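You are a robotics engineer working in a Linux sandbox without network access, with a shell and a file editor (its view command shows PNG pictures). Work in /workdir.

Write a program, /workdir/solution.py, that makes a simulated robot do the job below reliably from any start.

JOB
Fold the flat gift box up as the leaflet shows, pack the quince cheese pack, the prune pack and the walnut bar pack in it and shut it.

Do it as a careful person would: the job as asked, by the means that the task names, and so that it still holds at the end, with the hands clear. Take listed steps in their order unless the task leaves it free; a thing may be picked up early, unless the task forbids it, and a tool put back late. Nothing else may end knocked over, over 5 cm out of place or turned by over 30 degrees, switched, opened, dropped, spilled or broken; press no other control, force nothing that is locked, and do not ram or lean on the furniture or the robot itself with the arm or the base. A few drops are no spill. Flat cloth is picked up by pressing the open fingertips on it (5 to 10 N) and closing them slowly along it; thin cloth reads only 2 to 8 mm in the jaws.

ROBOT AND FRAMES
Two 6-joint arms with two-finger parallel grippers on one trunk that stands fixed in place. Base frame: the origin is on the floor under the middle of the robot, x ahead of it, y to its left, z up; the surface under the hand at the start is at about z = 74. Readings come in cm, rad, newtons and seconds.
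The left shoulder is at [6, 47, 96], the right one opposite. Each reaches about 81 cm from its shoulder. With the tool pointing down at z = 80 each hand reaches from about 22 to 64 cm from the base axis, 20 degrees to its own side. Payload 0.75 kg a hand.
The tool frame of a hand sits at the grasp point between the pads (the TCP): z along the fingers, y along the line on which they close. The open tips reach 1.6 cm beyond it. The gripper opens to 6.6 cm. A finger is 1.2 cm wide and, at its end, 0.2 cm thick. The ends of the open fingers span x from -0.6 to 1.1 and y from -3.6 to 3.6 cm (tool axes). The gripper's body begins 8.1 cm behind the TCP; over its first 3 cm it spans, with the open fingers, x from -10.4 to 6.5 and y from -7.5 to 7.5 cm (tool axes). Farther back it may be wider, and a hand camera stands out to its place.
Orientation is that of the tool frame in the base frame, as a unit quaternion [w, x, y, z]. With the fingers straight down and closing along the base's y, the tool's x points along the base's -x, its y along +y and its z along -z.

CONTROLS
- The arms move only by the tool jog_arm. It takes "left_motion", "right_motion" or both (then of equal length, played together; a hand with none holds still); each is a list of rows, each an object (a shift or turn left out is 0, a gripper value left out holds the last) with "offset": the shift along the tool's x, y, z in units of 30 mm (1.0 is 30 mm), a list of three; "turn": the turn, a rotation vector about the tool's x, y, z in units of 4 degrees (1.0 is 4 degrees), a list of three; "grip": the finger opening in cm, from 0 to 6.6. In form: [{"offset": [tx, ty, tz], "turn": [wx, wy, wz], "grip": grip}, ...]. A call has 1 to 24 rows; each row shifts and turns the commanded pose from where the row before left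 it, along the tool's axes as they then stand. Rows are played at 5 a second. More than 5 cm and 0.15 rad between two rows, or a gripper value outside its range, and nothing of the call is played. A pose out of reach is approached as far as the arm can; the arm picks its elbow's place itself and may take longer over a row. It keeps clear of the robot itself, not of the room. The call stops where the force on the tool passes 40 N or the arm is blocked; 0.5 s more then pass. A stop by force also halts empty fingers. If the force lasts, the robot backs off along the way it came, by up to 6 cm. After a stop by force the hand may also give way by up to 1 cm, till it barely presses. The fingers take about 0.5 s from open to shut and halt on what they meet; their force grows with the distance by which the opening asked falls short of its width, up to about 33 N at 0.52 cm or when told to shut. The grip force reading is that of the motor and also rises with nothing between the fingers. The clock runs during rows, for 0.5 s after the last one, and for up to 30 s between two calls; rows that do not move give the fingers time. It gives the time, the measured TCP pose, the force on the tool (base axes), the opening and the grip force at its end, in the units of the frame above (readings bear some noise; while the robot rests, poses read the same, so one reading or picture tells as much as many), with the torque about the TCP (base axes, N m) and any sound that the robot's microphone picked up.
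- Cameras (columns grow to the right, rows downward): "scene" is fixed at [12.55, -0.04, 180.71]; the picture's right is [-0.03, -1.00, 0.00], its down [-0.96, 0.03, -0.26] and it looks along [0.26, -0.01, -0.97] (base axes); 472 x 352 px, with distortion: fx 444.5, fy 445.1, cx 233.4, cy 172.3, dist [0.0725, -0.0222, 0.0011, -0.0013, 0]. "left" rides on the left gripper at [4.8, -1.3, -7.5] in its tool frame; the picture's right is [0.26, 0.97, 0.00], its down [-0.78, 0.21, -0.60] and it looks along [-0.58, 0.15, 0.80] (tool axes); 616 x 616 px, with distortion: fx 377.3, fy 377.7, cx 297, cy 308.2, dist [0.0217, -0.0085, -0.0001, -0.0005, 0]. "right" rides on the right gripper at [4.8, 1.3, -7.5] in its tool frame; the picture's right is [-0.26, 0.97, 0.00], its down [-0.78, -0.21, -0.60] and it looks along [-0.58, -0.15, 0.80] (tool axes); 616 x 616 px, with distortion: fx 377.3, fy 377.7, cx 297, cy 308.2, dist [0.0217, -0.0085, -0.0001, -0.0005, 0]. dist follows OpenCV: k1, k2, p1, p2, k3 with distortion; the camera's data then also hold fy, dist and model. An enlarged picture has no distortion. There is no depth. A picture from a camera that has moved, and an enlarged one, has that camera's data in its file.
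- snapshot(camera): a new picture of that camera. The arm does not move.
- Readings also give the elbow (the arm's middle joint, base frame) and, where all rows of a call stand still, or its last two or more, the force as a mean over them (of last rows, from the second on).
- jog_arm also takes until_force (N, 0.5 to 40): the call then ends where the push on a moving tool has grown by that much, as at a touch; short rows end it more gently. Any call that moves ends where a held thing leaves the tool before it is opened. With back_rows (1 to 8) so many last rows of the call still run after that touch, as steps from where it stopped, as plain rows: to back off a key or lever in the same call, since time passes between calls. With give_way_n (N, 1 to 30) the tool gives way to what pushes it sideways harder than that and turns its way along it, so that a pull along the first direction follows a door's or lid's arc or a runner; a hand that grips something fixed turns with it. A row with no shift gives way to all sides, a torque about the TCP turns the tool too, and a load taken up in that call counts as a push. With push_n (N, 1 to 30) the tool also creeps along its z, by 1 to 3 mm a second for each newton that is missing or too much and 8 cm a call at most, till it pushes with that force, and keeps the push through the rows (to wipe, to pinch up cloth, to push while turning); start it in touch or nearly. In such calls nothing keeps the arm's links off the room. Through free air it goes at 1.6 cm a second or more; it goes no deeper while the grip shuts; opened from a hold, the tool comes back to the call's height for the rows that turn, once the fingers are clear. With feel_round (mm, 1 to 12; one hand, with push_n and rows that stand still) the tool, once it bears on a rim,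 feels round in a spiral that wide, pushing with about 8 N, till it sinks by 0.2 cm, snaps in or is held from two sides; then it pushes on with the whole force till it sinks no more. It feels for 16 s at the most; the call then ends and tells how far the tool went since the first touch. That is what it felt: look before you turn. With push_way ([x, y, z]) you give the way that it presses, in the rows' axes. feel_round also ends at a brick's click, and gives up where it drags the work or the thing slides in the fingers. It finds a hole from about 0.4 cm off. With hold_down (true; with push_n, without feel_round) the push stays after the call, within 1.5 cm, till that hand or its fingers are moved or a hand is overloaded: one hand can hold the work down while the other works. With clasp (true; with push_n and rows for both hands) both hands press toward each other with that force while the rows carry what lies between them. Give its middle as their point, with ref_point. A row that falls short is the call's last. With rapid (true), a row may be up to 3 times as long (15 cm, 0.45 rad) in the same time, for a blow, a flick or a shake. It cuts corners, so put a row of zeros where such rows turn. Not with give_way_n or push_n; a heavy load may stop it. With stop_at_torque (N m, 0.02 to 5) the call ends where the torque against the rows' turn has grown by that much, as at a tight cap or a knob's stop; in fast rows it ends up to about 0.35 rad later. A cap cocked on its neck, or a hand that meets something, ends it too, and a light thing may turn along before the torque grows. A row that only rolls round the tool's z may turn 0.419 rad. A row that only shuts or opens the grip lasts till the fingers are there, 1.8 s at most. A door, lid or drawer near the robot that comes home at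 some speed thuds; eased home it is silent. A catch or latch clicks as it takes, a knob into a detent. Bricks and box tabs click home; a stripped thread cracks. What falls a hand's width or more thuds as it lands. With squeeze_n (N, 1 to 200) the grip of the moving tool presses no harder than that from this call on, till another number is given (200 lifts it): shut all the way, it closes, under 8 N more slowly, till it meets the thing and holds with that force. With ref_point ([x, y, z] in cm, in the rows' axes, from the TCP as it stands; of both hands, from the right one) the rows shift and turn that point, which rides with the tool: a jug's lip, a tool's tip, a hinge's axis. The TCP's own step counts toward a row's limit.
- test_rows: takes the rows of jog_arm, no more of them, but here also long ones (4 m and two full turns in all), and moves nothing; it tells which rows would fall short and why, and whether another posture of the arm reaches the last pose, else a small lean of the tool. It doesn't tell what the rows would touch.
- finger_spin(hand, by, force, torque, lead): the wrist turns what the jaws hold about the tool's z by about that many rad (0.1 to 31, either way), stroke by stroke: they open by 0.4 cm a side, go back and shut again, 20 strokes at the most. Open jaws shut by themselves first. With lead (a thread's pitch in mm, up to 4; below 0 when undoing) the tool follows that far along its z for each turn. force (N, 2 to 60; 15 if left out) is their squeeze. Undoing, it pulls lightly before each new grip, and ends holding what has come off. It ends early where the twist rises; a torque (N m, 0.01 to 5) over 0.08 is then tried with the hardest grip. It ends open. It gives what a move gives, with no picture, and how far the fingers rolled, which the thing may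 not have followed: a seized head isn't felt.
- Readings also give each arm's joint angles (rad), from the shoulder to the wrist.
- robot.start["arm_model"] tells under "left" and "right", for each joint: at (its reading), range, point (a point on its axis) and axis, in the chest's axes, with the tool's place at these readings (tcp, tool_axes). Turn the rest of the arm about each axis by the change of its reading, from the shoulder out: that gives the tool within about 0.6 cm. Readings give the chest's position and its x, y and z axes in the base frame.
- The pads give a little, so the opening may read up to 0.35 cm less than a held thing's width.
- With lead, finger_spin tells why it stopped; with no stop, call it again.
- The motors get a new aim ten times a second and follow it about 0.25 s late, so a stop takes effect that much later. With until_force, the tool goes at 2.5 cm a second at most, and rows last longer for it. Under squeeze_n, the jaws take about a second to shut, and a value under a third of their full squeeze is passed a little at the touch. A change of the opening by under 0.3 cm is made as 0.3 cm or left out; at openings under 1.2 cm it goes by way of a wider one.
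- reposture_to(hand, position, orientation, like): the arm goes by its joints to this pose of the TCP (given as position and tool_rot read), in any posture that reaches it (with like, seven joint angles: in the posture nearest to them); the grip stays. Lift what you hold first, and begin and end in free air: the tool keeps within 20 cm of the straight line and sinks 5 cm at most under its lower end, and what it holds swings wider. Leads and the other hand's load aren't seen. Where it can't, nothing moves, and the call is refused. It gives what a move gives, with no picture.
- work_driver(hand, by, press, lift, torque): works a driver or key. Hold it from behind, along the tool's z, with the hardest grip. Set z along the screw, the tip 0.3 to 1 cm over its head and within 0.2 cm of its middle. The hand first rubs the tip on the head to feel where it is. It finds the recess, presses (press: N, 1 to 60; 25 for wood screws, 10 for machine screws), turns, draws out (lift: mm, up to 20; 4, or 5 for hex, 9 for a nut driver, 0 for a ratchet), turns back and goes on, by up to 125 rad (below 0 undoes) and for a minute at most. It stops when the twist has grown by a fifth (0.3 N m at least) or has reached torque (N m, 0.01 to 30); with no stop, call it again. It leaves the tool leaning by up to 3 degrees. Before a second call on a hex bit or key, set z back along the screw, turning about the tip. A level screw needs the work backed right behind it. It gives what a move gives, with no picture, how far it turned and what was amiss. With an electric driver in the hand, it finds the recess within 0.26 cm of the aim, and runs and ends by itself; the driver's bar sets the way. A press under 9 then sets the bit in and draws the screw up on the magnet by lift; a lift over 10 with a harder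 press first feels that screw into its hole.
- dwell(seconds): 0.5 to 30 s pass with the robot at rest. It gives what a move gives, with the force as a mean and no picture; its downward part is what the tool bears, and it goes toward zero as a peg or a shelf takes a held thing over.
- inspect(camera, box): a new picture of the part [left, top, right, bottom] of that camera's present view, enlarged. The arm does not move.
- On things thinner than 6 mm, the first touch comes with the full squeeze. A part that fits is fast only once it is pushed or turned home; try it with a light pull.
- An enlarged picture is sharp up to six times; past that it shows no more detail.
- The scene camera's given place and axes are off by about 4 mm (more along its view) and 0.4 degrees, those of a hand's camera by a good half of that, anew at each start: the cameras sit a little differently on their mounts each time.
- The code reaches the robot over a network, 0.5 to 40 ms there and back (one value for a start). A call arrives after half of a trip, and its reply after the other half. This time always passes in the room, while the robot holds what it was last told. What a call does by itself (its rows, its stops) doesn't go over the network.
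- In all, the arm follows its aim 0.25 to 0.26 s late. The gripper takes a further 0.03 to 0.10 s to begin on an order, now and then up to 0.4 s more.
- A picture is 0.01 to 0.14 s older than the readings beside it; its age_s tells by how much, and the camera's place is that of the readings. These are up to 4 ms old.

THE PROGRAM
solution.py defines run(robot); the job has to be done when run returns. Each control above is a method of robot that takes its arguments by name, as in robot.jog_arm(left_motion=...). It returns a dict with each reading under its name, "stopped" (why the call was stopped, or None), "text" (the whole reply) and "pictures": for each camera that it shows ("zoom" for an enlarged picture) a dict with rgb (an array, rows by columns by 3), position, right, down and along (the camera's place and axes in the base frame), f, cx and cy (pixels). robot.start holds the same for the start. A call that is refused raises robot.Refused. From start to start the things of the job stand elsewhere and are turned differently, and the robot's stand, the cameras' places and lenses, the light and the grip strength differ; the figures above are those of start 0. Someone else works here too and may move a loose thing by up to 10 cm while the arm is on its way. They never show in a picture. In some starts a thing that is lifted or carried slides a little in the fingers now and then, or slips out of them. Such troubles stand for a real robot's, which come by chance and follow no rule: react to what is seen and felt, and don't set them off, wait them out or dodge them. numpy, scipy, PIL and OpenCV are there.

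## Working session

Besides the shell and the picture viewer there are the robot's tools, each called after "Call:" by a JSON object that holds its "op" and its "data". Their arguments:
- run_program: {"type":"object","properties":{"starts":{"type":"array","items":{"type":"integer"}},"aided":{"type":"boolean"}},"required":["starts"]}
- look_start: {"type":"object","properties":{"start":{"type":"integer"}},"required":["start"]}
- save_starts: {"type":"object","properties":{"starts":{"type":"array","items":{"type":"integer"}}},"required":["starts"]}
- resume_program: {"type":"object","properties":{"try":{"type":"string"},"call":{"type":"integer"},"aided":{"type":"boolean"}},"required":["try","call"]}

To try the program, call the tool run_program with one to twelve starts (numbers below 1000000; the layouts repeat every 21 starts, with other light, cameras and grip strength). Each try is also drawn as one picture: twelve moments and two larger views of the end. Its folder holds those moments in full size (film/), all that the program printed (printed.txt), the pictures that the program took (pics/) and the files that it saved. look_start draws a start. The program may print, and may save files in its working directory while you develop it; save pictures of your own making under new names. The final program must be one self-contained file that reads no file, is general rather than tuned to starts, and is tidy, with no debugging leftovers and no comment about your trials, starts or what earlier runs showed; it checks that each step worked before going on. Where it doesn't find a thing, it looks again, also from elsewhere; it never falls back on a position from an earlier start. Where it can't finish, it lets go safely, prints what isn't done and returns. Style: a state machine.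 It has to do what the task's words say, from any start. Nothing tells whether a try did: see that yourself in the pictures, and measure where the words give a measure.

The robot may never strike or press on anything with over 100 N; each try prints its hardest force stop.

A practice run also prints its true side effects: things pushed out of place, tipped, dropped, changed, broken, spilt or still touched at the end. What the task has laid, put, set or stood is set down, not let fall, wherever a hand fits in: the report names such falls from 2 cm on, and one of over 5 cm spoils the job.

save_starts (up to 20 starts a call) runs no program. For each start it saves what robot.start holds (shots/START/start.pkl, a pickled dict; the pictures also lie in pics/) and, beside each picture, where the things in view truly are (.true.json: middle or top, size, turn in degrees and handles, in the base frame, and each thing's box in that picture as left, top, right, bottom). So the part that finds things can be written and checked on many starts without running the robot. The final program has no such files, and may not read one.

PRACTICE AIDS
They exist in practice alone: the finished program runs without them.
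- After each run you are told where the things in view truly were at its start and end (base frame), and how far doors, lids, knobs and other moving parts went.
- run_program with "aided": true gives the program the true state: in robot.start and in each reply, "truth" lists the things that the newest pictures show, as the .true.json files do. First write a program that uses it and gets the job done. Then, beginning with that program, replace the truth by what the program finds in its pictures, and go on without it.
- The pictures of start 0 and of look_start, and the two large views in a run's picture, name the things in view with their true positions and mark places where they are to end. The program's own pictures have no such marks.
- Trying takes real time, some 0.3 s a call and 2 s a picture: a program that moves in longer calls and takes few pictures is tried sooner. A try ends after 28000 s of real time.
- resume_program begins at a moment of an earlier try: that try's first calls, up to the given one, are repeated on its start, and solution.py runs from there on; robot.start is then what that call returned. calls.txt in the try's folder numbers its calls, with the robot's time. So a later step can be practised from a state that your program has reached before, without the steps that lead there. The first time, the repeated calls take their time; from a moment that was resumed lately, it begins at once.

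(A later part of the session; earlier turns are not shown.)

```bash
/workdir/dev/l
```

```text
[3] look ('scene',) 0.87 349 [33.01, 3.98] -7.9 {}
[5] look ('right',) 0.63 194 [33.73, 4.02] -7.9 {}
[7] look ('right',) 0.72 113 [33.83, 3.99] -7.8 {}
[10] look ('right',) 0.64 96 [33.85, 4.09] -8.0 {}
[13] look ('left',) 0.77 167 [33.6, 4.35] -7.9 {}
[15] look ('left',) 0.74 113 [33.53, 4.42] -7.9 {}
[18] look ('left',) 0.82 124 [33.55, 4.44] -8.0 {}
{'left': array([  7.,   3.,  -0.,  14., -14.,  36.]), 'right': array([ 20.,   3.,   4., -89.,  18., -45.])}
CHECKPOINT cal 20
[21] a | r tip=[-0.02,-4.01,11.96] e=[-0.02,-0.01,-0.04] r=0.4 F=[-5.0,-9.0,1.0] g=4.0  box [33.8, 5.1, 74.1] -8.0 0
[22] b | r tip=[-0.03,-4.11,1.56] e=[-0.03,-0.11,-0.04] r=0.3 F=[-4.0,-5.0,5.0] g=4.0  box [33.8, 5.1, 74.1] -8.0 0
[25] b | r tip=[-0.05,-4.11,1.38] e=[-0.05,-0.11,-0.22] r=0.4 F=[3.0,4.0,-3.0] g=4.0  box [33.8, 5.1, 74.1] -8.0 0
[26] press | r tip=[-0.17,-4.1,0.49] e=[-0.17,-0.1,-0.11] r=0.6 F=[-2.0,-2.0,7.0] g=4.0  box [33.8, 5.3, 74.1] -8.0 0
[27] press | r tip=[-0.16,-4.07,0.42] e=[-0.16,-0.07,-0.18] r=0.5 F=[1.0,0.0,13.0] g=4.0  box [33.8, 5.3, 74.1] -8.0 0
[28] press | r tip=[-0.14,-4.08,0.34] e=[-0.14,-0.08,-0.26] r=0.6 F=[2.0,2.0,20.0] g=3.96  box [33.8, 5.3, 74.1] -8.0 0
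[30] c | l tip=[14.56,2.82,1.81] e=[0.06,-0.18,0.31] r=0.3 F=[2.0,0.0,3.0] g=6.59  box [33.8, 5.3, 74.1] -8.0 0
[33] c | l tip=[14.7,3.04,1.34] e=[0.2,0.04,-0.16] r=0.5 F=[5.0,-5.0,-1.0] g=6.59  box [33.8, 5.3, 74.1] -8.0 0
[34] look ('left',) 0.81 98 [33.51, 4.51] -8.0 {}
[35] down | l tip=[14.62,3.22,0.18] e=[0.12,0.22,-0.02] r=0.7 F=[-5.0,4.0,8.0] g=6.51  box [33.8, 5.3, 74.1] -8.0 0
[36] in | l tip=[13.64,3.18,0.2] e=[-0.06,0.18,0.0] r=0.5 F=[12.0,-5.0,4.0] g=6.59  box [33.8, 5.3, 74.1] -8.0 0
[37] in | l tip=[13.46,3.27,0.22] e=[-0.24,0.27,0.02] r=0.9 F=[12.0,-3.0,-2.0] g=6.59  box [33.6, 5.3, 74.1] -8.0 0
CHECKPOINT edge 38
[39] up3 | l tip=[13.22,3.25,0.24] e=[-0.49,0.25,-0.22] r=1.6 F=[10.0,-3.0,-5.0] g=6.59  box [33.4, 5.4, 74.1] -7.0 0
[40] up6 | l tip=[12.6,2.92,0.5] e=[-1.1,-0.08,-0.23] r=2.3 F=[17.0,-8.0,-5.0] g=6.59  box [33.4, 5.4, 74.1] -7.0 0
[41] up10 | l tip=[11.19,1.72,0.51] e=[-2.45,-1.28,-0.57] r=3.9 F=[12.0,-9.0,-4.0] g=6.59  box [33.4, 5.4, 74.1] -7.0 0
[42] up15 | l tip=[11.0,1.83,0.5] e=[-2.54,-1.17,-1.01] r=4.2 F=[15.0,-12.0,-5.0] g=6.59  box [33.4, 5.4, 74.1] -7.0 0
[43] up20 | l tip=[10.73,2.0,0.58] e=[-2.68,-1.0,-1.35] r=4.4 F=[15.0,-12.0,-6.0] g=6.59  box [33.4, 5.4, 74.1] -7.0 0
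[44] up30 | l tip=[10.46,2.21,1.19] e=[-2.58,-0.79,-1.54] r=4.5 F=[14.0,-11.0,-6.0] g=6.59  box [33.4, 5.4, 74.1] -7.0 0
[45] up45 | l tip=[9.81,2.46,1.95] e=[-2.43,-0.54,-1.84] r=4.4 F=[14.0,-10.0,-5.0] g=6.59  box [33.4, 5.4, 74.1] -7.0 0
[47] rel | l tip=[16.26,3.5,3.03] e=[0.26,0.5,0.03] r=0.5 F=[-15.0,12.0,2.0] g=6.59  box [33.4, 5.4, 74.1] -7.0 0
[48]  | l tip=[16.26,3.5,3.03] e=[0.26,0.5,0.03] r=0.5 F=[-15.0,12.0,2.0] g=6.59  box [33.4, 5.4, 74.1] -7.0 0
```

```bash
cd /workdir; ls; ls dev; wc -l dev/*.py; cat dev/mk; cat dev/l; cat dev/v
```

```text
__pycache__
dev
pics
runs
shots
solution.py
start0
base.py
bot.py
e1.py
e2.py
e3.py
e4.py
e5.py
kin.py
l
mk
model.py
off.py
ortho.py
see.py
v
x.py
   29 dev/base.py
  145 dev/bot.py
   21 dev/e1.py
   22 dev/e2.py
   24 dev/e3.py
   17 dev/e4.py
   24 dev/e5.py
   40 dev/kin.py
   36 dev/model.py
   51 dev/off.py
   23 dev/ortho.py
  193 dev/see.py
   16 dev/x.py
  641 total
#!/usr/bin/env python3
import sys,glob,base64,pickle,py_compile,os
os.chdir('/workdir/dev'); a=sys.argv[1:]
src=''.join(open(f).read() for f in ['base.py','kin.py','model.py','see.py','bot.py']+[x for x in a if x.endswith('.py')])
rest=[x for x in a if not x.endswith('.py')]
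if rest:
    f=sorted(glob.glob(f'/workdir/runs/{rest[0].zfill(3)}*/ck_{rest[1]}.pkl'))[-1]; raw=open(f,'rb').read()
    src+=f'\nRESUME=({rest[1]!r},{base64.b64encode(raw)!r})\n'; print('resume',f.split('/')[-2],'call',pickle.loads(raw)['n'])
src+='''
_run=run
def run(robot):
    import traceback
    try: _run(robot)
    except Exception: log(traceback.format_exc()[-900:])
'''
open('../solution.py','w').write(src); py_compile.compile('../solution.py',doraise=True)
cat $(ls -d /workdir/runs/* | tail -1)/log.txt
#!/usr/bin/env python3
import sys,glob,os
exec(open('/workdir/dev/off.py').read())
a=sys.argv[1:]; run=None; W=460
while a and a[0][0] in 'rw':
    if a[0][0]=='r': run=int(a[0][1:])
    else: W=int(a[0][1:])
    a=a[1:]
ns=picns(run)
if a: ns=[n for x in a for n in ns if int(x.split('-')[0])<=n<=int(x.split('-')[-1])]
ims=[]
for n in ns:
    p=picn(n,run); im=p['rgb']; s=W/max(im.shape[:2]); ims.append((cv2.resize(im,None,fx=s,fy=s,interpolation=cv2.INTER_AREA),f'{n} {p["cam"]}'))
Hh=max(i.shape[0] for i,_ in ims); out=[]
for im,n in ims:
    o=np.zeros((Hh,W,3),np.uint8); o[:im.shape[0],:min(W,im.shape[1])]=im[:,:W]; cv2.putText(o,n,(4,16),0,.55,(255,255,0),2); out.append(o)
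sheet(out,min(len(out),max(1,1900//W)))
print(rundir(run),ns)
```

```bash
cd /workdir/dev; cat base.py kin.py model.py
```

```text
import math
import numpy as np
import cv2
from scipy.spatial.transform import Rotation as Rot

def unit(v):
    v = np.asarray(v, float)
    return v / np.linalg.norm(v)
def rotv(v): return Rot.from_rotvec(np.asarray(v, float)).as_matrix()
def rot(axis, deg): return rotv(unit(axis) * math.radians(deg))
def logR(R): return Rot.from_matrix(R).as_rotvec()
def qmat(q): return Rot.from_quat([q[1], q[2], q[3], q[0]]).as_matrix()
def matq(R):
    q = Rot.from_matrix(R).as_quat(); return [float(q[3]), float(q[0]), float(q[1]), float(q[2])]
def tool(z, y):
    z = unit(z); y = np.asarray(y, float); y = unit(y - z * (y @ z))
    return np.column_stack([np.cross(y, z), y, z])
def f1(v, n=1): return np.round(np.asarray(v, float), n).tolist()

def log(*a):
    with open('log.txt', 'a') as f: print(*a, file=f)
SHORT = {'left side': 'near', 'right side': 'far', 'left front ear': 'near_fe', 'right front ear': 'far_fe', 'left back ear': 'near_be', 'right back ear': 'far_be', 'front wall': 'front', 'wall top': 'top', 'inner wall': 'inner', 'back wall': 'back', 'lid': 'lid', 'left lid wing': 'near_wing', 'right lid wing': 'far_wing', 'lid flap': 'flap'}
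def project(pic, P):
    P = np.atleast_2d(np.asarray(P, float)) - pic['position']
    z = P @ pic['along']; x = P @ pic['right'] / z; y = P @ pic['down'] / z
    if 'dist' in pic:
        k1, k2, p1, p2, k3 = pic['dist']; r2 = x * x + y * y; k = 1 + r2 * (k1 + r2 * (k2 + r2 * k3))
        x, y = x * k + 2 * p1 * x * y + p2 * (r2 + 2 * x * x), y * k + p1 * (r2 + 2 * y * y) + 2 * p2 * x * y
    return np.column_stack([pic['f'] * x + pic['cx'], pic.get('fy', pic['f']) * y + pic['cy']])
UPPER, UPPER_BEND, FORE, WRIST = 30.594, 0.1974, 30.0, 19.97
LIMITS = np.array([[-3.054, 3.054], [-1.815, 1.2217], [0.035, 3.106], [-3.054, 3.054], [-1.832, 2.199], [-3.054, 3.054]])
SHOULDER = np.array([6.0, -47.0, 96.0])
MIRROR = {'left': np.diag([1.0, -1.0, 1.0]), 'right': np.eye(3)}
TOOL0 = np.array([[0.0, 0, 1], [0, 1, 0], [-1, 0, 0]])
def Rx(a): c, s = math.cos(a), math.sin(a); return np.array([[1, 0, 0], [0, c, -s], [0, s, c]])
def Ry(a): c, s = math.cos(a), math.sin(a); return np.array([[c, 0, s], [0, 1, 0], [-s, 0, c]])
def Rz(a): c, s = math.cos(a), math.sin(a); return np.array([[c, -s, 0], [s, c, 0], [0, 0, 1]])
def fk(h, q, full=False):
    M = MIRROR[h]; A = Rz(q[0])
    e = SHOULDER + A @ Ry(q[1] + UPPER_BEND) @ [0, 0, UPPER]
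    F = A @ Ry(q[1] + q[2] - math.pi / 2); w = e + F[:, 0] * FORE
    G = F @ Rx(q[3]); H = G @ Ry(q[4]); R = H @ Rx(q[5]) @ TOOL0
    p = w + R[:, 2] * WRIST
    if full:
        s = -1 if h == 'left' else 1
        axes = [s * M @ a for a in (A[:, 2], A[:, 1], A[:, 1], F[:, 0], G[:, 1], H[:, 0])]
        pts = [M @ a for a in (SHOULDER, SHOULDER, e, w, w, w)]
        return M @ p, M @ R @ M, np.array(axes), np.array(pts)
    return M @ p, M @ R @ M
def ik(h, p, R, near=None):
    M = MIRROR[h]; p = M @ p; R = M @ R @ M
    w = p - R[:, 2] * WRIST - SHOULDER
    q0 = math.atan2(w[1], w[0]); r = math.hypot(w[0], w[1]); d = math.hypot(r, w[2])
    c = (d * d - UPPER ** 2 - FORE ** 2) / (2 * UPPER * FORE)
    if abs(c) > 1: return None
    bend = math.acos(c)
    q1 = math.atan2(r, w[2]) - math.atan2(FORE * math.sin(bend), UPPER + FORE * c) - UPPER_BEND
    q2 = bend + UPPER_BEND
    W = (Rz(q0) @ Ry(q1 + q2 - math.pi / 2)).T @ R @ TOOL0.T
    b = math.acos(max(-1, min(1, W[0, 0])))
    sols = [np.array([q0, q1, q2, math.atan2(s * W[1, 0], -s * W[2, 0]), s * b, math.atan2(s * W[0, 1], s * W[0, 2])]) for s in (1, -1)]
    if near is None: return sols[0]
    for q in sols:
        for i in (3, 5): q[i] = near[i] + (q[i] - near[i] + math.pi) % (2 * math.pi) - math.pi
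    return min(sols, key=lambda q: np.abs(q - near).sum())
def jac(h, q):
    p, R, ax, pt = fk(h, q, True)
    return np.vstack([np.cross(ax, p - pt).T, ax.T])
def joints(r, h): return np.delete(np.array(r[h + '_joint angles'], float), 2)
CARD = 0.3
def _mirror(poly): return [(-x, y) for x, y in poly][::-1]
def _flip(poly): return [(x, -y) for x, y in poly][::-1]
def _sym(half): return list(half) + _mirror(half)
_SIDE = [(8.65, -8.83), (13.72, -8.83), (13.72, 8.83), (8.65, 8.83)]
_FEAR = [(8.97, -14.72), (12.5, -14.72), (13.5, -12.73), (13.5, -8.83), (8.97, -8.83)]
_BEAR = [(8.97, 8.83), (13.5, 8.83), (13.5, 12.55), (12.5, 14.52), (8.97, 14.52)]
_WING = [(8.25, 14.8), (9.05, 14.97), (9.85, 15.5), (10.65, 16.45), (11.5, 17.8), (12.4, 19.45), (12.4, 28.95), (8.25, 30.55)]
# name: parent, a point of the crease, its axis, outline (anticlockwise, in the flat blank)
PANELS = {
    'base': (None, None, None, _sym([(8.65, -9.16), (8.65, 9.16)])),
    'far': ('base', (8.65, 0), (0, -1), _SIDE),
    'near': ('base', (-8.65, 0), (0, 1), _mirror(_SIDE)),
    'far_fe': ('far', (0, -8.83), (-1, 0), _FEAR),
    'near_fe': ('near', (0, -8.83), (-1, 0), _mirror(_FEAR)),
    'far_be': ('far', (0, 8.83), (1, 0), _BEAR),
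    'near_be': ('near', (0, 8.83), (1, 0), _mirror(_BEAR)),
    'front': ('base', (0, -9.16), (-1, 0), _sym([(8.72, -14.26), (8.72, -9.16)])),
    'top': ('front', (0, -14.26), (-1, 0), _sym([(8.35, -14.93), (8.35, -14.26)])),
    'inner': ('top', (0, -14.93), (-1, 0), _sym([(3.0, -19.72), (3.2, -20.04), (6.25, -20.04), (6.45, -19.72), (8.03, -19.72), (8.33, -14.93)])),
    'back': ('base', (0, 9.16), (1, 0), _sym([(8.62, 9.16), (8.62, 14.26)])),
    'lid': ('back', (0, 14.26), (1, 0), _sym([(8.22, 14.26), (8.22, 31.3)])),
    'far_wing': ('lid', (8.25, 0), (0, -1), _WING),
    'near_wing': ('lid', (-8.25, 0), (0, 1), _mirror(_WING)),
    'flap': ('lid', (0, 31.3), (1, 0), _sym([(7.68, 31.3), (6.5, 35.5)])),
}
def panel_frames(ang):
    """Each panel's (R, t): flat blank coordinates (z = 0 in mid card) to box coordinates."""
    out = {'base': (np.eye(3), np.zeros(3))}
    for n, (par, pt, ax, _) in PANELS.items():
        if par is None: continue
        a = math.radians(ang.get(n, 0.0)); c = np.array([pt[0], pt[1], 0.0])
        Q = Rx(a * ax[0]) if ax[0] else Ry(a * ax[1])
        R, t = out[par]
        out[n] = (R @ Q, t + R @ (c - Q @ c))
    return out
```

```bash
cd /workdir/dev; cat see.py bot.py x.py e3.py off.py
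```

```text
HINGES = [n for n in PANELS if n != 'base']
SLOTS = [[(s * 2.9, -8.69), (s * 6.55, -8.69), (s * 6.55, -8.22), (s * 2.9, -8.22)][::-s] for s in (1, -1)]
def inside(poly, x, y):
    poly = np.asarray(poly); ax, ay = poly[:, 0, None], poly[:, 1, None]
    bx, by = np.roll(ax, -1, 0), np.roll(ay, -1, 0)
    cross = ((ay > y) != (by > y)) & (x < (bx - ax) * (y - ay) / (by - ay + 1e-12) + ax)
    return cross.sum(0) % 2 == 1
def rim_samples(gap=0.45):
    """Points along the panels' edges: panel, place, outward normal, and whether a crease runs there."""
    rows = []
    for k, (name, (_, _, _, poly)) in enumerate(PANELS.items()):
        for loop in [poly] + (SLOTS if name == 'base' else []):
            for a, b in zip(loop, loop[1:] + loop[:1]):
                a, b = np.array(a), np.array(b); L = np.linalg.norm(b - a)
                n = np.array([b[1] - a[1], a[0] - b[0]]) / L
                m = max(1, int(L / gap))
                if L > 0.6: rows += [(k, *(a + (b - a) * (i + .5) / m), *n) for i in range(m)]
    rows = np.array(rows); k = rows[:, 0].astype(int); P, N = rows[:, 1:3], rows[:, 3:5]
    other = np.full(len(k), -1)
    for j, (_, _, _, poly) in enumerate(PANELS.values()):
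        other[inside(poly, *(P + N * 0.06).T) & (k != j)] = j
    other[(k == 0) & (np.abs(P[:, 0]) < 7) & (np.abs(P[:, 1]) < 9)] = -1
    return k, P, N, other
RIM = rim_samples()
class Box:
    def __init__(self, x, y, yaw, z=74.15):
        self.p = np.array([x, y, z], float); self.R = Rz(yaw); self.ang = {n: 0.0 for n in HINGES}
    def copy(self):
        b = Box(0, 0, 0); b.p, b.R, b.ang = self.p.copy(), self.R.copy(), dict(self.ang); return b
    @property
    def yaw(self): return math.atan2(self.R[1, 0], self.R[0, 0])
    def frames(self):
        f = panel_frames(self.ang)
        return np.array([self.R @ f[n][0] for n in PANELS]), np.array([self.p + self.R @ f[n][1] for n in PANELS])
    def point(self, name, x, y, z=0.0):
        R, t = panel_frames(self.ang)[name]
        return self.p + self.R @ (R @ [x, y, z] + t)
class View:
    """A picture with its camera's place (p, R), which the estimate keeps up to date."""
    def __init__(self, pic, cam, q=None, tool=None):
        self.pic, self.cam, self.q, self.tool = pic, cam, q, tool
        self.R0 = Rot.from_matrix(np.column_stack([pic['right'], pic['down'], pic['along']])).as_matrix(); self.p0 = np.array(pic['position'], float)
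        self.p, self.R = self.p0, self.R0
        rgb = cv2.GaussianBlur(pic['rgb'].astype(np.float32), (0, 0), 0.8) + 6
        self.warm = np.log(rgb[..., 0] / rgb[..., 2]); self.light = np.log(rgb[..., 0] + rgb[..., 1])
        self.h, self.w = self.warm.shape
    def place(self): return self.p, self.R
    def project(self, P):
        C = (np.atleast_2d(P) - self.p) @ self.R; pic = self.pic
        z = np.maximum(C[:, 2], 0.5); x, y = C[:, 0] / z, C[:, 1] / z
        if 'dist' in pic:
            k1, k2, p1, p2, k3 = pic['dist']; r2 = np.minimum(x * x + y * y, 2.0); k = 1 + r2 * (k1 + r2 * (k2 + r2 * k3))
            x, y = x * k + 2 * p1 * x * y + p2 * (r2 + 2 * x * x), y * k + p1 * (r2 + 2 * y * y) + 2 * p2 * x * y
        return np.column_stack([pic['f'] * x + pic['cx'], pic.get('fy', pic['f']) * y + pic['cy']])
    def rays(self, u):
        pic = self.pic; u = np.atleast_2d(np.asarray(u, float))
        K = np.array([[pic['f'], 0, pic['cx']], [0, pic.get('fy', pic['f']), pic['cy']], [0, 0, 1]])
        xy = cv2.undistortPoints(u[:, None, :], K, np.array(pic.get('dist', np.zeros(5)), float))[:, 0]
        return np.column_stack([xy, np.ones(len(xy))]) @ self.place()[1].T
    def on_plane(self, u, z):
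        p = self.place()[0]; d = self.rays(u)
        return p + d * ((z - p[2]) / d[:, 2])[:, None]
    def sample(self, img, u):
        u = u.astype(np.float32)
        return cv2.remap(img, u[..., 0], u[..., 1], cv2.INTER_LINEAR, borderMode=cv2.BORDER_REPLICATE)
def ray_hits(Rs, ts, eye, P):
    """For each panel, the fraction of the way from eye to P at which the ray passes through it (inf if it doesn't)."""
    out = np.full((len(Rs), len(P)), np.inf)
    for j, (_, _, _, poly) in enumerate(PANELS.values()):
        o = (eye - ts[j]) @ Rs[j]; d = (P - eye) @ Rs[j]
        s = -o[2] / np.where(np.abs(d[:, 2]) < 1e-9, 1e-9, d[:, 2])
        ok = (s > 0) & inside(poly, o[0] + s * d[:, 0], o[1] + s * d[:, 1])
        out[j, ok] = s[ok]
    return out
def visible_rim(box, view):
    """The rim points in sight: panel, place in it, picture point, picture normal, and whether card lies behind."""
    k, P, N, other = RIM; Rs, ts = box.frames(); eye, cam = view.place()
    L = np.column_stack([P, np.zeros(len(P))]); W = np.einsum('nij,nj->ni', Rs[k], L) + ts[k]
    out = np.einsum('nij,nj->ni', Rs[k][:, :, :2], N); up = Rs[k][:, :, 2]; along = np.cross(up, out)
    side = np.cross(along, W - eye); side /= np.linalg.norm(side, axis=1)[:, None]
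    side *= np.sign((side * out).sum(1))[:, None]
    L[:, 2] = np.sign((side * up).sum(1)) * CARD / 2; W = W + up * L[:, 2:]
    u = view.project(W); n = view.project(W + side * 0.05) - u; t = view.project(W + along * 0.05) - u
    t /= np.linalg.norm(t, axis=1)[:, None] + 1e-9; t = np.column_stack([t[:, 1], -t[:, 0]]); n = t * np.sign((t * n).sum(1))[:, None]
    ok = ((W - eye) @ cam[:, 2] > 3) & (u > 4).all(1) & (u[:, 0] < view.w - 5) & (u[:, 1] < view.h - 5)
    depth = np.linalg.norm(W - eye, axis=1)
    hits = ray_hits(Rs, ts, eye, W + side * 0.1); hits[k, np.arange(len(k))] = np.inf
    ok &= ~((hits.min(0) - 1) * depth < -0.25)
    backed = np.isfinite(ray_hits(Rs, ts, eye, W + side * 0.2)).any(0) | np.isfinite(ray_hits(Rs, ts, eye, W + side * 0.6)).any(0)
    bent = np.abs((Rs[k][:, :, 2] * Rs[other][:, :, 2]).sum(1)) < 0.8
    ok &= (other < 0) | (bent & (~backed | (other > k)))
    ok &= ~(backed & (np.abs(hits.min(0) - 1) * depth < 0.5) & (other < 0) & (np.abs(up[:, 2]) > 0.95))
    return k[ok], L[ok], u[ok], n[ok], backed[ok]
def find_edges(view, u, n, backed, reach):
    """Seeks the card's edge along each normal; gives the offset in pixels and a weight."""
    s = np.arange(-reach - 3, reach + 4, 1.0); line = u[:, None, :] + n[:, None, :] * s[None, :, None]
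    warm, light = view.sample(view.warm, line), view.sample(view.light, line)
    mid = slice(3, -3); near = np.exp(-0.5 * (s[mid] / (0.8 * reach + 1)) ** 2)
    drop = warm[:, 2:-4] - warm[:, 4:-2]
    clear = (warm[:, :-6] > 0.1) & (warm[:, 6:] < -0.1) & (warm[:, :-6] - warm[:, 6:] > 0.45)
    step = np.abs(light[:, 2:-4] - light[:, 4:-2])
    both = (warm[:, :-6] > 0.25) & (warm[:, 6:] > 0.25) & (step > 0.04)
    raw = np.where(backed[:, None], step, drop)
    score = np.where(backed[:, None], np.minimum(step, 0.3) * both, drop * clear) * near
    score *= (line[:, mid] > 2).all(2) & (line[:, mid, 0] < view.w - 3) & (line[:, mid, 1] < view.h - 3)
    score[:, 1:-1] *= (raw[:, 1:-1] >= raw[:, :-2]) & (raw[:, 1:-1] >= raw[:, 2:]); score[:, [0, -1]] = 0
    i = np.clip(score.argmax(1), 1, score.shape[1] - 2); r = np.arange(len(u))
    a, b, c = raw[r, i - 1], raw[r, i], raw[r, i + 1]
    off = s[mid][i] + np.clip(0.5 * (a - c) / np.minimum(a - 2 * b + c, -1e-6), -0.5, 0.5)
    return off, (score[r, i] > 0) * np.where(backed, 0.4, 1.0)
PLACE, ANGLES, SCENE = slice(0, 3), slice(3, 17), slice(17, 23)
OFFSET = {'left': slice(23, 29), 'right': slice(41, 47)}
MOUNT = {'left': slice(29, 35), 'right': slice(47, 53)}
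LOCAL = {'left': slice(35, 41), 'right': slice(53, 59)}
LOCAL_SD = np.repeat([0.08, 0.003], 3)
BELOW = {n: [k for k, m in enumerate(PANELS) if n in (m, PANELS[m][0], PANELS[m][0] and PANELS[PANELS[m][0]][0], PANELS[m][0] and PANELS[PANELS[m][0]][0] and PANELS[PANELS[PANELS[m][0]][0]][0])] for n in HINGES}
class Estimate:
    """The box's place and folds, with the errors of the arms' readings and of the cameras' places: mean x, covariance C."""
    def __init__(self, table=74.0):
        self.x = np.zeros(59); sd = np.zeros(59); self.table = table
        sd[PLACE] = 3, 3, 0.1; sd[ANGLES] = 0.2; sd[SCENE] = 0.4, 0.4, 0.6, 0.007, 0.007, 0.007
        for h in OFFSET:
            sd[OFFSET[h]] = 0.012, 0.006, 0.008, 0.055, 0.03, 0.06; sd[MOUNT[h]] = np.repeat([0.2, 0.004], 3); sd[LOCAL[h]] = LOCAL_SD
        self.C = np.diag(sd ** 2); self.seen_at = {}
    def box(self, x=None):
        x = self.x if x is None else x
        b = Box(*x[PLACE], self.table + CARD / 2); b.ang = dict(zip(HINGES, x[ANGLES])); return b
    def index(self, name): return 3 + HINGES.index(name)
    def reset(self, i, value, sd):
        if value is not None: self.x[i] = value
        self.C[i, :] = self.C[:, i] = 0; self.C[i, i] = sd ** 2
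    def expect(self, sd=5.0, **angles):
        for name, a in angles.items(): self.reset(self.index(name), a, sd)
    def loosen(self, cm, deg):
        self.C[PLACE, PLACE] += np.diag([cm, cm, math.radians(deg)]) ** 2
    def sd(self, name): return math.sqrt(self.C[self.index(name), self.index(name)])
    def kept(self, h, q):
        if h not in self.seen_at: return 0.0
        return math.exp(-np.sum(((q - self.seen_at[h]) / [0.3, 0.3, 0.5, 0.7, 0.7, 1.0]) ** 2))
    def true_pose(self, h, q, x=None, kept=None):
        x = self.x if x is None else x; e = x[LOCAL[h]] * (self.kept(h, q) if kept is None else kept)
        p, R = fk(h, q + x[OFFSET[h]])
        return p + e[:3], rotv(e[3:]) @ R
    def camera(self, view, x):
        if view.cam == 'scene': return view.p0 + x[SCENE][:3], rotv(x[SCENE][3:]) @ view.R0
        p, R = self.true_pose(view.cam, view.q, x, 1.0); m = x[MOUNT[view.cam]]; p0, R0 = view.tool
        return p + R @ (R0.T @ (view.p0 - p0) + m[:3]), R @ rotv(m[3:]) @ R0.T @ view.R0
    def admit(self, view):
        h = view.cam
        if h != 'scene':
            k = self.kept(h, view.q); s = LOCAL[h]; self.seen_at[h] = view.q
            self.x[s] *= k; self.C[s, :] *= k; self.C[:, s] *= k; self.C[s, s] += np.diag(LOCAL_SD ** 2) * (1 - k * k + 0.01)
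        view.p, view.R = self.camera(view, self.x)
        return view
    def slopes(self, view, x, box, k, W, n):
        """How far each rim point W of panel k moves along its picture normal n for each unknown."""
        u = view.project(W)
        g = np.column_stack([((view.project(W + 0.01 * e) - u) * n).sum(1) / 0.01 for e in np.eye(3)])
        J = np.zeros((len(W), len(x))); J[:, :2] = g[:, :2]; J[:, 2] = np.cross(W - box.p, g)[:, 2]
        Rs, ts = box.frames()
        for j, name in enumerate(HINGES):
            _, pt, ax, _ = PANELS[name]; m = np.isin(k, BELOW[name])
            J[m, 3 + j] = np.cross(W[m] - Rs[j + 1] @ [*pt, 0] - ts[j + 1], g[m]) @ (Rs[j + 1] @ [*ax, 0]) * math.pi / 180
        G = -np.column_stack([g, np.cross(W - view.p, g)])
        h = view.cam
        for i in np.r_[SCENE] if h == 'scene' else np.r_[OFFSET[h], MOUNT[h], LOCAL[h]]:
            y = x.copy(); y[i] += 1e-4; p, R = self.camera(view, y)
            J[:, i] = G @ np.r_[p - view.p, logR(R @ view.R.T)] / 1e-4
        return J
    def fit(self, views, reaches=(20, 12, 8, 5, 4, 3), x=None):
        """Fits everything to the card's edges in these views; gives mean, covariance and the share of the rim that matched."""
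        x = (self.x if x is None else x).copy(); info = np.linalg.inv(self.C)
        for reach in reaches:
            box = self.box(x); found = []
            for w in views:
                w.p, w.R = self.camera(w, x)
                k, L, u, n, backed = visible_rim(box, w)
                if len(k) == 0: continue
                r = max(3, int(reach * (0.5 if w.cam == 'scene' and 'dist' in w.pic else 1)))
                off, wt = find_edges(w, u, n, backed, r)
                found.append((w, k, L, u + n * off[:, None], n, wt * (~backed | (reach <= 12)), backed, r))
            for inner in range(3):
                box = self.box(x); Rs, ts = box.frames(); H = info.copy(); g = info @ (self.x - x); good = total = 0
                for w, k, L, target, n, wt, backed, r in found:
                    w.p, w.R = self.camera(w, x); W = np.einsum('nij,nj->ni', Rs[k], L) + ts[k]
                    miss = ((w.project(W) - target) * n).sum(1); J = self.slopes(w, x, box, k, W, n)
                    weight = wt / (1 + (miss / max(1.0, r / (2 + 2 * inner))) ** 2) ** 2 / (3 * max(1, r / 6)) ** 2
                    H += J.T @ (J * weight[:, None]); g -= J.T @ (weight * miss); w.match = (k, target, miss, wt, backed)
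                    good += (wt * (np.abs(miss) < 1.5)).sum(); total += (1 - 0.6 * backed).sum()
                x += np.linalg.solve(H, g)
        for w in views: w.p, w.R = self.camera(w, x)
        C = np.linalg.inv(H)
        return x, (C + C.T) / 2, good / max(total, 1), good
STIFF = np.array([80.0, 165.0, 130.0, 22.0, 35.0, 18.0])
SLACK = np.array([0.006, 0.012, 0.006, 0.006, 0.003, 0.007])
SAG = np.array([0, 0.042, 0.031, 0.03, 0.06, 0])
HANDS = ('left', 'right')
class Aim:
    """A pose of the TCP, the force that the point `at` (tool axes) is to exert there, and the opening."""
    def __init__(self, p, R, grip=None, force=(0, 0, 0), at=(0, 0, 1.6)):
        self.p, self.R, self.grip = np.array(p, float), R, grip
        self.force, self.at = np.array(force, float), np.array(at, float)
class Bot:
    def __init__(self, robot):
        self.r = robot; self.last = robot.start
        if 'RESUME' in globals():
            import pickle, base64
            self.last = pickle.loads(base64.b64decode(RESUME[1]))['last']
        self.cmd = {h: self.meas(h) for h in HANDS}
        self.aim = {h: Aim(*self.meas(h)) for h in HANDS}
        self.q = {h: joints(self.last, h) for h in HANDS}
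        self.slack = {h: np.zeros(6) for h in HANDS}
        self.bias = {h: np.zeros(6) for h in HANDS}
        self.truth = {}; self.n = 0; self.est = Estimate()
        self.note(robot.start, 0)
    def note(self, r, inc=1):
        self.n += inc
        if 'left_position' in r: self.last = r
        import pickle
        with open('trace.pkl', 'ab') as f: pickle.dump((self.n, dict(self.cmd), {k: v for k, v in r.items() if k != 'pictures'}, {h: (a.p, a.R, a.force) for h, a in self.aim.items()}), f)
        for x in r.get('truth') or []: self.truth[x['name'].replace('flat gift box ', '')] = dict(x, seen=self.n)
        odd = [l for l in r['text'].split('\n') if l and l.split(':')[0] not in r and 'times; it has' not in l]
        if odd: log('  ODD', self.n, odd)
        for key in r:
            if 'sound' in key or 'heard' in key: log('  SOUND', self.n, r[key])
        return r
    def meas(self, h): return np.array(self.last[h + '_position'], float), qmat(self.last[h + '_tool_rot'])
    def force(self, h): return np.array(self.last[h + '_force'], float)
    def measq(self, h):
        q = joints(self.last, h); s = ik(h, *self.meas(h), q)
        return q if s is None else s
    def offset(self, h): return self.est.x[OFFSET[h]]
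    def pose(self, h): return fk(h, self.measq(h) + self.offset(h))
    def adopt(self, h):
        self.cmd[h] = self.meas(h); self.slack[h][:] = 0; self.q[h] = self.measq(h) + self.offset(h); self.aim[h] = Aim(*self.pose(h))
    def reposture(self, h, p, R):
        self.cmd[h] = (np.array(p, float), R); self.slack[h][:] = 0
        self.note(self.r.reposture_to(hand=h, position=[float(v) for v in p], orientation=matq(R)))
        self.q[h] = self.measq(h) + self.offset(h); self.aim[h] = Aim(*self.pose(h))
    def swing(self, h, b):
        a = self.q[h]; q = ik(h, b.p, b.R)
        if q is None: log('IK FAIL', h, f1(b.p)); raise RuntimeError('ik')
        n = int(np.max(np.abs(q - a) / [.05, .05, .06, .1, .1, .13])) + 2
        return [Aim(*fk(h, a + (q - a) * (i + 1) / n), b.grip) for i in range(n)]
    def settle(self, *hands, tol=0.12, tries=3):
        for _ in range(tries):
            off = [h for h in hands if np.linalg.norm(self.miss(h)) > tol]
            if not off: return
            for h in off:
                d = self.q[h] - self.measq(h) - self.offset(h)
                self.bias[h] += 0.8 * d
                self.slack[h] = np.clip(self.slack[h] + 1.5 * d * (np.abs(d) > 0.0015), -SLACK, SLACK)
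            self.play({h: [self.aim[h]] for h in off})
    def miss(self, h):
        p, R = self.pose(h); a = self.aim[h]
        return p - a.p + (R - a.R) @ a.at
    def view(self, cam, box=None):
        pic = self.snap(cam) if box is None else self.zoom(cam, box)
        return self.est.admit(View(pic, cam) if cam == 'scene' else View(pic, cam, self.measq(cam), self.meas(cam)))
    def look(self, *cams, reaches=(20, 12, 8, 5, 4, 3)):
        E = self.est; views = [self.view(c) for c in cams]
        E.x, E.C, share, good = E.fit(views, reaches)
        log(f'[{self.n}] look', cams, '%.2f %d' % (share, good), f1(E.x[:2], 2), round(math.degrees(E.x[2]), 1), {n: round(float(a)) for n, a in E.box().ang.items() if abs(a) > 2})
    def save(self, name):
        import pickle
        with open(f'ck_{name}.pkl', 'wb') as f: pickle.dump({k: (v.__dict__ if k == 'est' else {h: a.__dict__ for h, a in v.items()} if k == 'aim' else v) for k, v in self.__dict__.items() if k not in ('r', 'last')} | {'last': {k: v for k, v in self.last.items() if k != 'pictures'}}, f)
        log('CHECKPOINT', name, self.n)
    def load(self):
        import pickle, base64
        if 'RESUME' not in globals(): return None
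        d = pickle.loads(base64.b64decode(RESUME[1]))
        self.est.__dict__.update(d.pop('est'))
        for h, a in d.pop('aim').items(): self.aim[h].__dict__.update(a)
        self.__dict__.update(d)
        return RESUME[0]
    def rows(self, h, way, step=2.5, turn=6.0):
        a = self.aim[h]; out = []
        for b in way:
            rv = logR(a.R.T @ b.R); s, e = a.p + a.R @ b.at, b.p + b.R @ b.at
            n = max(1, math.ceil(np.linalg.norm(e - s) / step - 1e-6), math.ceil(math.degrees(np.linalg.norm(rv)) / turn - 1e-6), math.ceil(np.linalg.norm(b.force - a.force) / 6))
            for i in range(1, n + 1):
                t = i / n; R = a.R @ rotv(rv * t)
                out.append(Aim(s + (e - s) * t - R @ b.at, R, b.grip, a.force + (b.force - a.force) * t, b.at))
            a = b
        return out
    def command(self, h, a):
        q = ik(h, a.p, a.R, self.q[h])
        if q is None or (q < LIMITS[:, 0]).any() or (q > LIMITS[:, 1]).any():
            log('IK FAIL', h, f1(a.p), q); raise RuntimeError('ik')
        self.bias[h] *= math.exp(-np.abs(q - self.q[h]).max() / 0.6)
        self.slack[h] = np.clip(self.slack[h] + 3 * (q - self.q[h]), -SLACK, SLACK)
        self.q[h] = q
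        _, _, ax, pt = fk(h, q, True)
        tau = np.cross(ax, a.p + a.R @ a.at - pt) @ a.force / 100
        sag = SAG * (np.cross(ax, a.p - a.R[:, 2] * 10 - pt) @ [0, 0, -0.01])
        return fk(h, q - self.offset(h) + self.slack[h] + self.bias[h] - sag + tau / STIFF)
    def play(self, aims, **kw):
        rows = {h: [] for h in aims}
        for i in range(max(len(v) for v in aims.values())):
            steps = {}
            for h, seq in aims.items():
                a = self.aim[h] = seq[min(i, len(seq) - 1)]
                (p, R), (q, S) = self.cmd[h], self.command(h, a)
                steps[h] = (p, R, q - p, logR(R.T @ S), a.grip); self.cmd[h] = (q, S)
            m = max(max(1, math.ceil(np.linalg.norm(d) / 4.5), math.ceil(np.linalg.norm(w) / 0.14)) for _, _, d, w, _ in steps.values())
            for h, (p, R, d, w, grip) in steps.items():
                for j in range(m):
                    row = {'offset': ((R @ rotv(w * j / m)).T @ d / m / 3).tolist(), 'turn': (np.degrees(w) / m / 4).tolist()}
                    if grip is not None: row['grip'] = float(grip)
                    rows[h].append(row)
        for k in range(0, len(rows[h]), 24):
            args = {h + '_motion': v[k:k + 24] for h, v in rows.items()}
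            r = self.note(self.r.jog_arm(**args, **kw))
            if r['stopped'] or 'out of reach' in r['text']:
                log('STOP', self.n, r['stopped'])
                for h in aims: self.adopt(h)
                break
        return r
    def go(self, left=None, right=None, step=2.5, turn=5.5, **kw):
        return self.play({h: self.rows(h, w, step, turn) for h, w in (('left', left), ('right', right)) if w}, **kw)
    def show(self, tag='', hs='lr'):
        s = f'[{self.n}] {tag}'
        for h in HANDS:
            if h[0] not in hs: continue
            p, R = self.pose(h); a = self.aim[h]; B = self.est.box()
            s += f' | {h[0]} tip={f1((p+R@a.at-B.p+[0,0,.15])@B.R,2)} e={f1(self.miss(h)@B.R,2)} r={f1(np.degrees(np.linalg.norm(logR(R@a.R.T))))} F={f1(self.force(h),0)} g={self.last[h+"_gripper_width"]}'
        log(s.replace(', ', ','), ' '.join(f'{k}={v}' for k, v in self.angles().items() if abs(v) > 0.9), self.boxs())
    def keep(self, pic, cam):
        import pickle
        with open(f'pic{self.n}.pkl', 'wb') as f: pickle.dump(dict(pic, rgb=cv2.imencode('.png', pic['rgb'])[1], cam=cam), f)
        return pic
    def snap(self, cam): return self.keep(self.note(self.r.snapshot(camera=cam))['pictures'][cam], cam)
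    def zoom(self, cam, box): return self.keep(self.note(self.r.inspect(camera=cam, box=[int(b) for b in box]))['pictures']['zoom'], cam + '_zoom')
    def angles(self):
        return {SHORT[k] + ('' if v['seen'] == self.n else '?'): v['now'] for k, v in sorted(self.truth.items()) if 'now' in v}
    def boxs(self):
        v = self.truth.get('flat gift box')
        return '' if v is None else f"box {v['centre']} {v['yaw']} {v['tilt']}" + ('' if v['seen'] == self.n else '?')
D=tool([0,0,-1],[0,1,0])
def calib(b):
    t=b.truth['flat gift box']; b.est.x[:3]=t['centre'][0],t['centre'][1],math.radians(t['yaw'])
    b.reposture('left',[30,38,102],D); b.reposture('right',[30,-38,102],D)
    b.look('scene')
    for h,s in (('right',-1),('left',1)):
        for i,(p,z,yaw) in enumerate([([33,8*s,93],[0,-s*.2,-1],-s*70),([34,6*s,88],[.3,-s*.7,-1],s*20),([36,s*3,90],[-.2,-s*.5,-1],-s*170)]):
            b.play({h:b.swing(h,Aim(np.array(p)+[0,4,0],tool(z,rot([0,0,1],yaw)@[0,1,0])))})
            b.look(h,reaches=(70,50,30,20,12,8,5,3) if i==0 else (30,20,12,8,5,3))
        b.play({h:b.swing(h,Aim([32,28*s,98],D))})
    log({h:np.round(b.offset(h)*1000) for h in HANDS})
def P(b,tip,z,y,g,at=(0,0,1.6),F=(0,0,0)):
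    B=b.est.box(); R=B.R@tool(z,y)
    return Aim(B.p-[0,0,.15]+B.R@np.array(tip,float)-R@np.array(at,float),R,g,B.R@np.array(F,float),at)
def tand(a): return math.tan(math.radians(a))
def cs(a): return math.cos(math.radians(a)),math.sin(math.radians(a))
def run(robot):
    b = Bot(robot)
    if not b.load(): calib(b); b.save('cal')
    H=lambda z,F=0:P(b,[0,-4,z],[0.1,.65,-1],[1,0,0],4.0,F=(0,0,-F))
    b.play({'right':b.swing('right',H(12))}); b.show('a','r')
    b.go(right=[H(1.6)]); b.show('b','r'); b.settle('right'); b.show('b','r')
    for F in (3,8,15):
        b.go(right=[H(0.6,F)]); b.show('press','r')
    def L(X,Z,t=15,F=(0,0,0)): return P(b,[X,3,Z],[-tand(t),-.3,-1],[1,0,0],6.6,(0,3.3,1.6),F)
    b.play({'left':b.swing('left',L(14.5,12))})
    b.go(left=[L(14.5,1.5)]); b.show('c','l'); b.settle('left'); b.show('c','l')
    b.look('left')
    def arc(a,N,T=1.0,r=5.07):
        c,s=cs(a)
        return L(8.65+r*c,.2+r*s,F=(-N*c-T*s,0,-N*s+T*c))
    b.go(left=[L(14.5,.2,F=(0,0,-2))]); b.show('down','l')
    b.go(left=[L(13.7,.2,F=(-3,0,-2))],step=.5); b.show('in','l')
    b.go(left=[L(13.7,.2,F=(-7,0,-1))]); b.show('in','l')
    b.snap('left'); b.save('edge')
    for a in (3,6,10,15,20,30,45):
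        b.go(left=[arc(a,7)]); b.show('up%d'%a,'l')
    b.snap('left')
    b.go(left=[L(16,3)]); b.show('rel','l')
    b.snap('left'); b.show('','l')
import sys,json,pickle,glob
sys.path.insert(0,'/workdir/dev')
for _f in ('base','kin','model','see'): exec(open(f'/workdir/dev/{_f}.py').read())
def load(f):
    d=json.load(open(f.replace('.png','.json')))
    for k in ('position','right','down','along','dist'):
        if k in d: d[k]=np.array(d[k],float)
    d['rgb']=cv2.imread(f)[...,::-1].copy(); return d
def sheet(ims,cols,path='/tmp/a.png',size=None):
    if size: ims=[cv2.resize(i,size,interpolation=cv2.INTER_AREA) for i in ims]
    ims=list(ims)
    while len(ims)%cols: ims.append(ims[0]*0)
    cv2.imwrite(path,np.vstack([np.hstack(ims[i:i+cols]) for i in range(0,len(ims),cols)])[...,::-1])

def rundir(n=None):
    if isinstance(n,str): return '/workdir/runs/'+n
    return sorted(glob.glob('/workdir/runs/*'))[-1] if n is None else glob.glob('/workdir/runs/%03d*'%n)[0]
def trace(n=None):
    out=[]
    with open(rundir(n)+'/trace.pkl','rb') as f:
        while True:
            try:
                t=pickle.load(f)
                if out and 'left_position' not in t[2]: t[2].update({k:v for k,v in out[-1][2].items() if k not in t[2]})
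                out.append(t)
            except EOFError: return out

def picn(n,run=None):
    d=pickle.load(open(rundir(run)+f'/pic{n}.pkl','rb')); d['rgb']=cv2.imdecode(d['rgb'],-1); return d
def picns(run=None): return sorted(int(f.split('pic')[-1][:-4]) for f in glob.glob(rundir(run)+'/pic*.pkl'))

def draw(box,w):
    im=w.pic['rgb'].copy(); k,L,u,n,backed=visible_rim(box,w)
    for p,b in zip(u,backed): cv2.circle(im,tuple(np.round(p).astype(int)),1,(0,255,255) if b else (255,0,0),-1)
    if hasattr(w,'match'):
        k,t,r,wt,bk=w.match
        for p in t[(wt>0)&(np.abs(r)<1.5)]: cv2.circle(im,tuple(np.round(p).astype(int)),1,(0,255,0),-1)
    return im
def truebox(r,box=None):
    T={x['name'].replace('flat gift box ',''):x for x in r['truth']}
    if 'flat gift box' not in T: return box
    c=T['flat gift box']['centre']; b=Box(c[0],c[1],math.radians(T['flat gift box']['yaw']))
    for k,x in T.items():
        if 'now' in x: b.ang[SHORT[k]]=x['now']
    return b

def mkview(n,T,run=None):
    p=picn(n,run); h=p['cam'].split('_')[0]; r=T[n][2]
    if h=='scene': return View(p,h)
    tl=(np.array(r[h+'_position']),qmat(r[h+'_tool_rot'])); q=ik(h,*tl,joints(r,h))
    return View(p,h,q,tl)
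```

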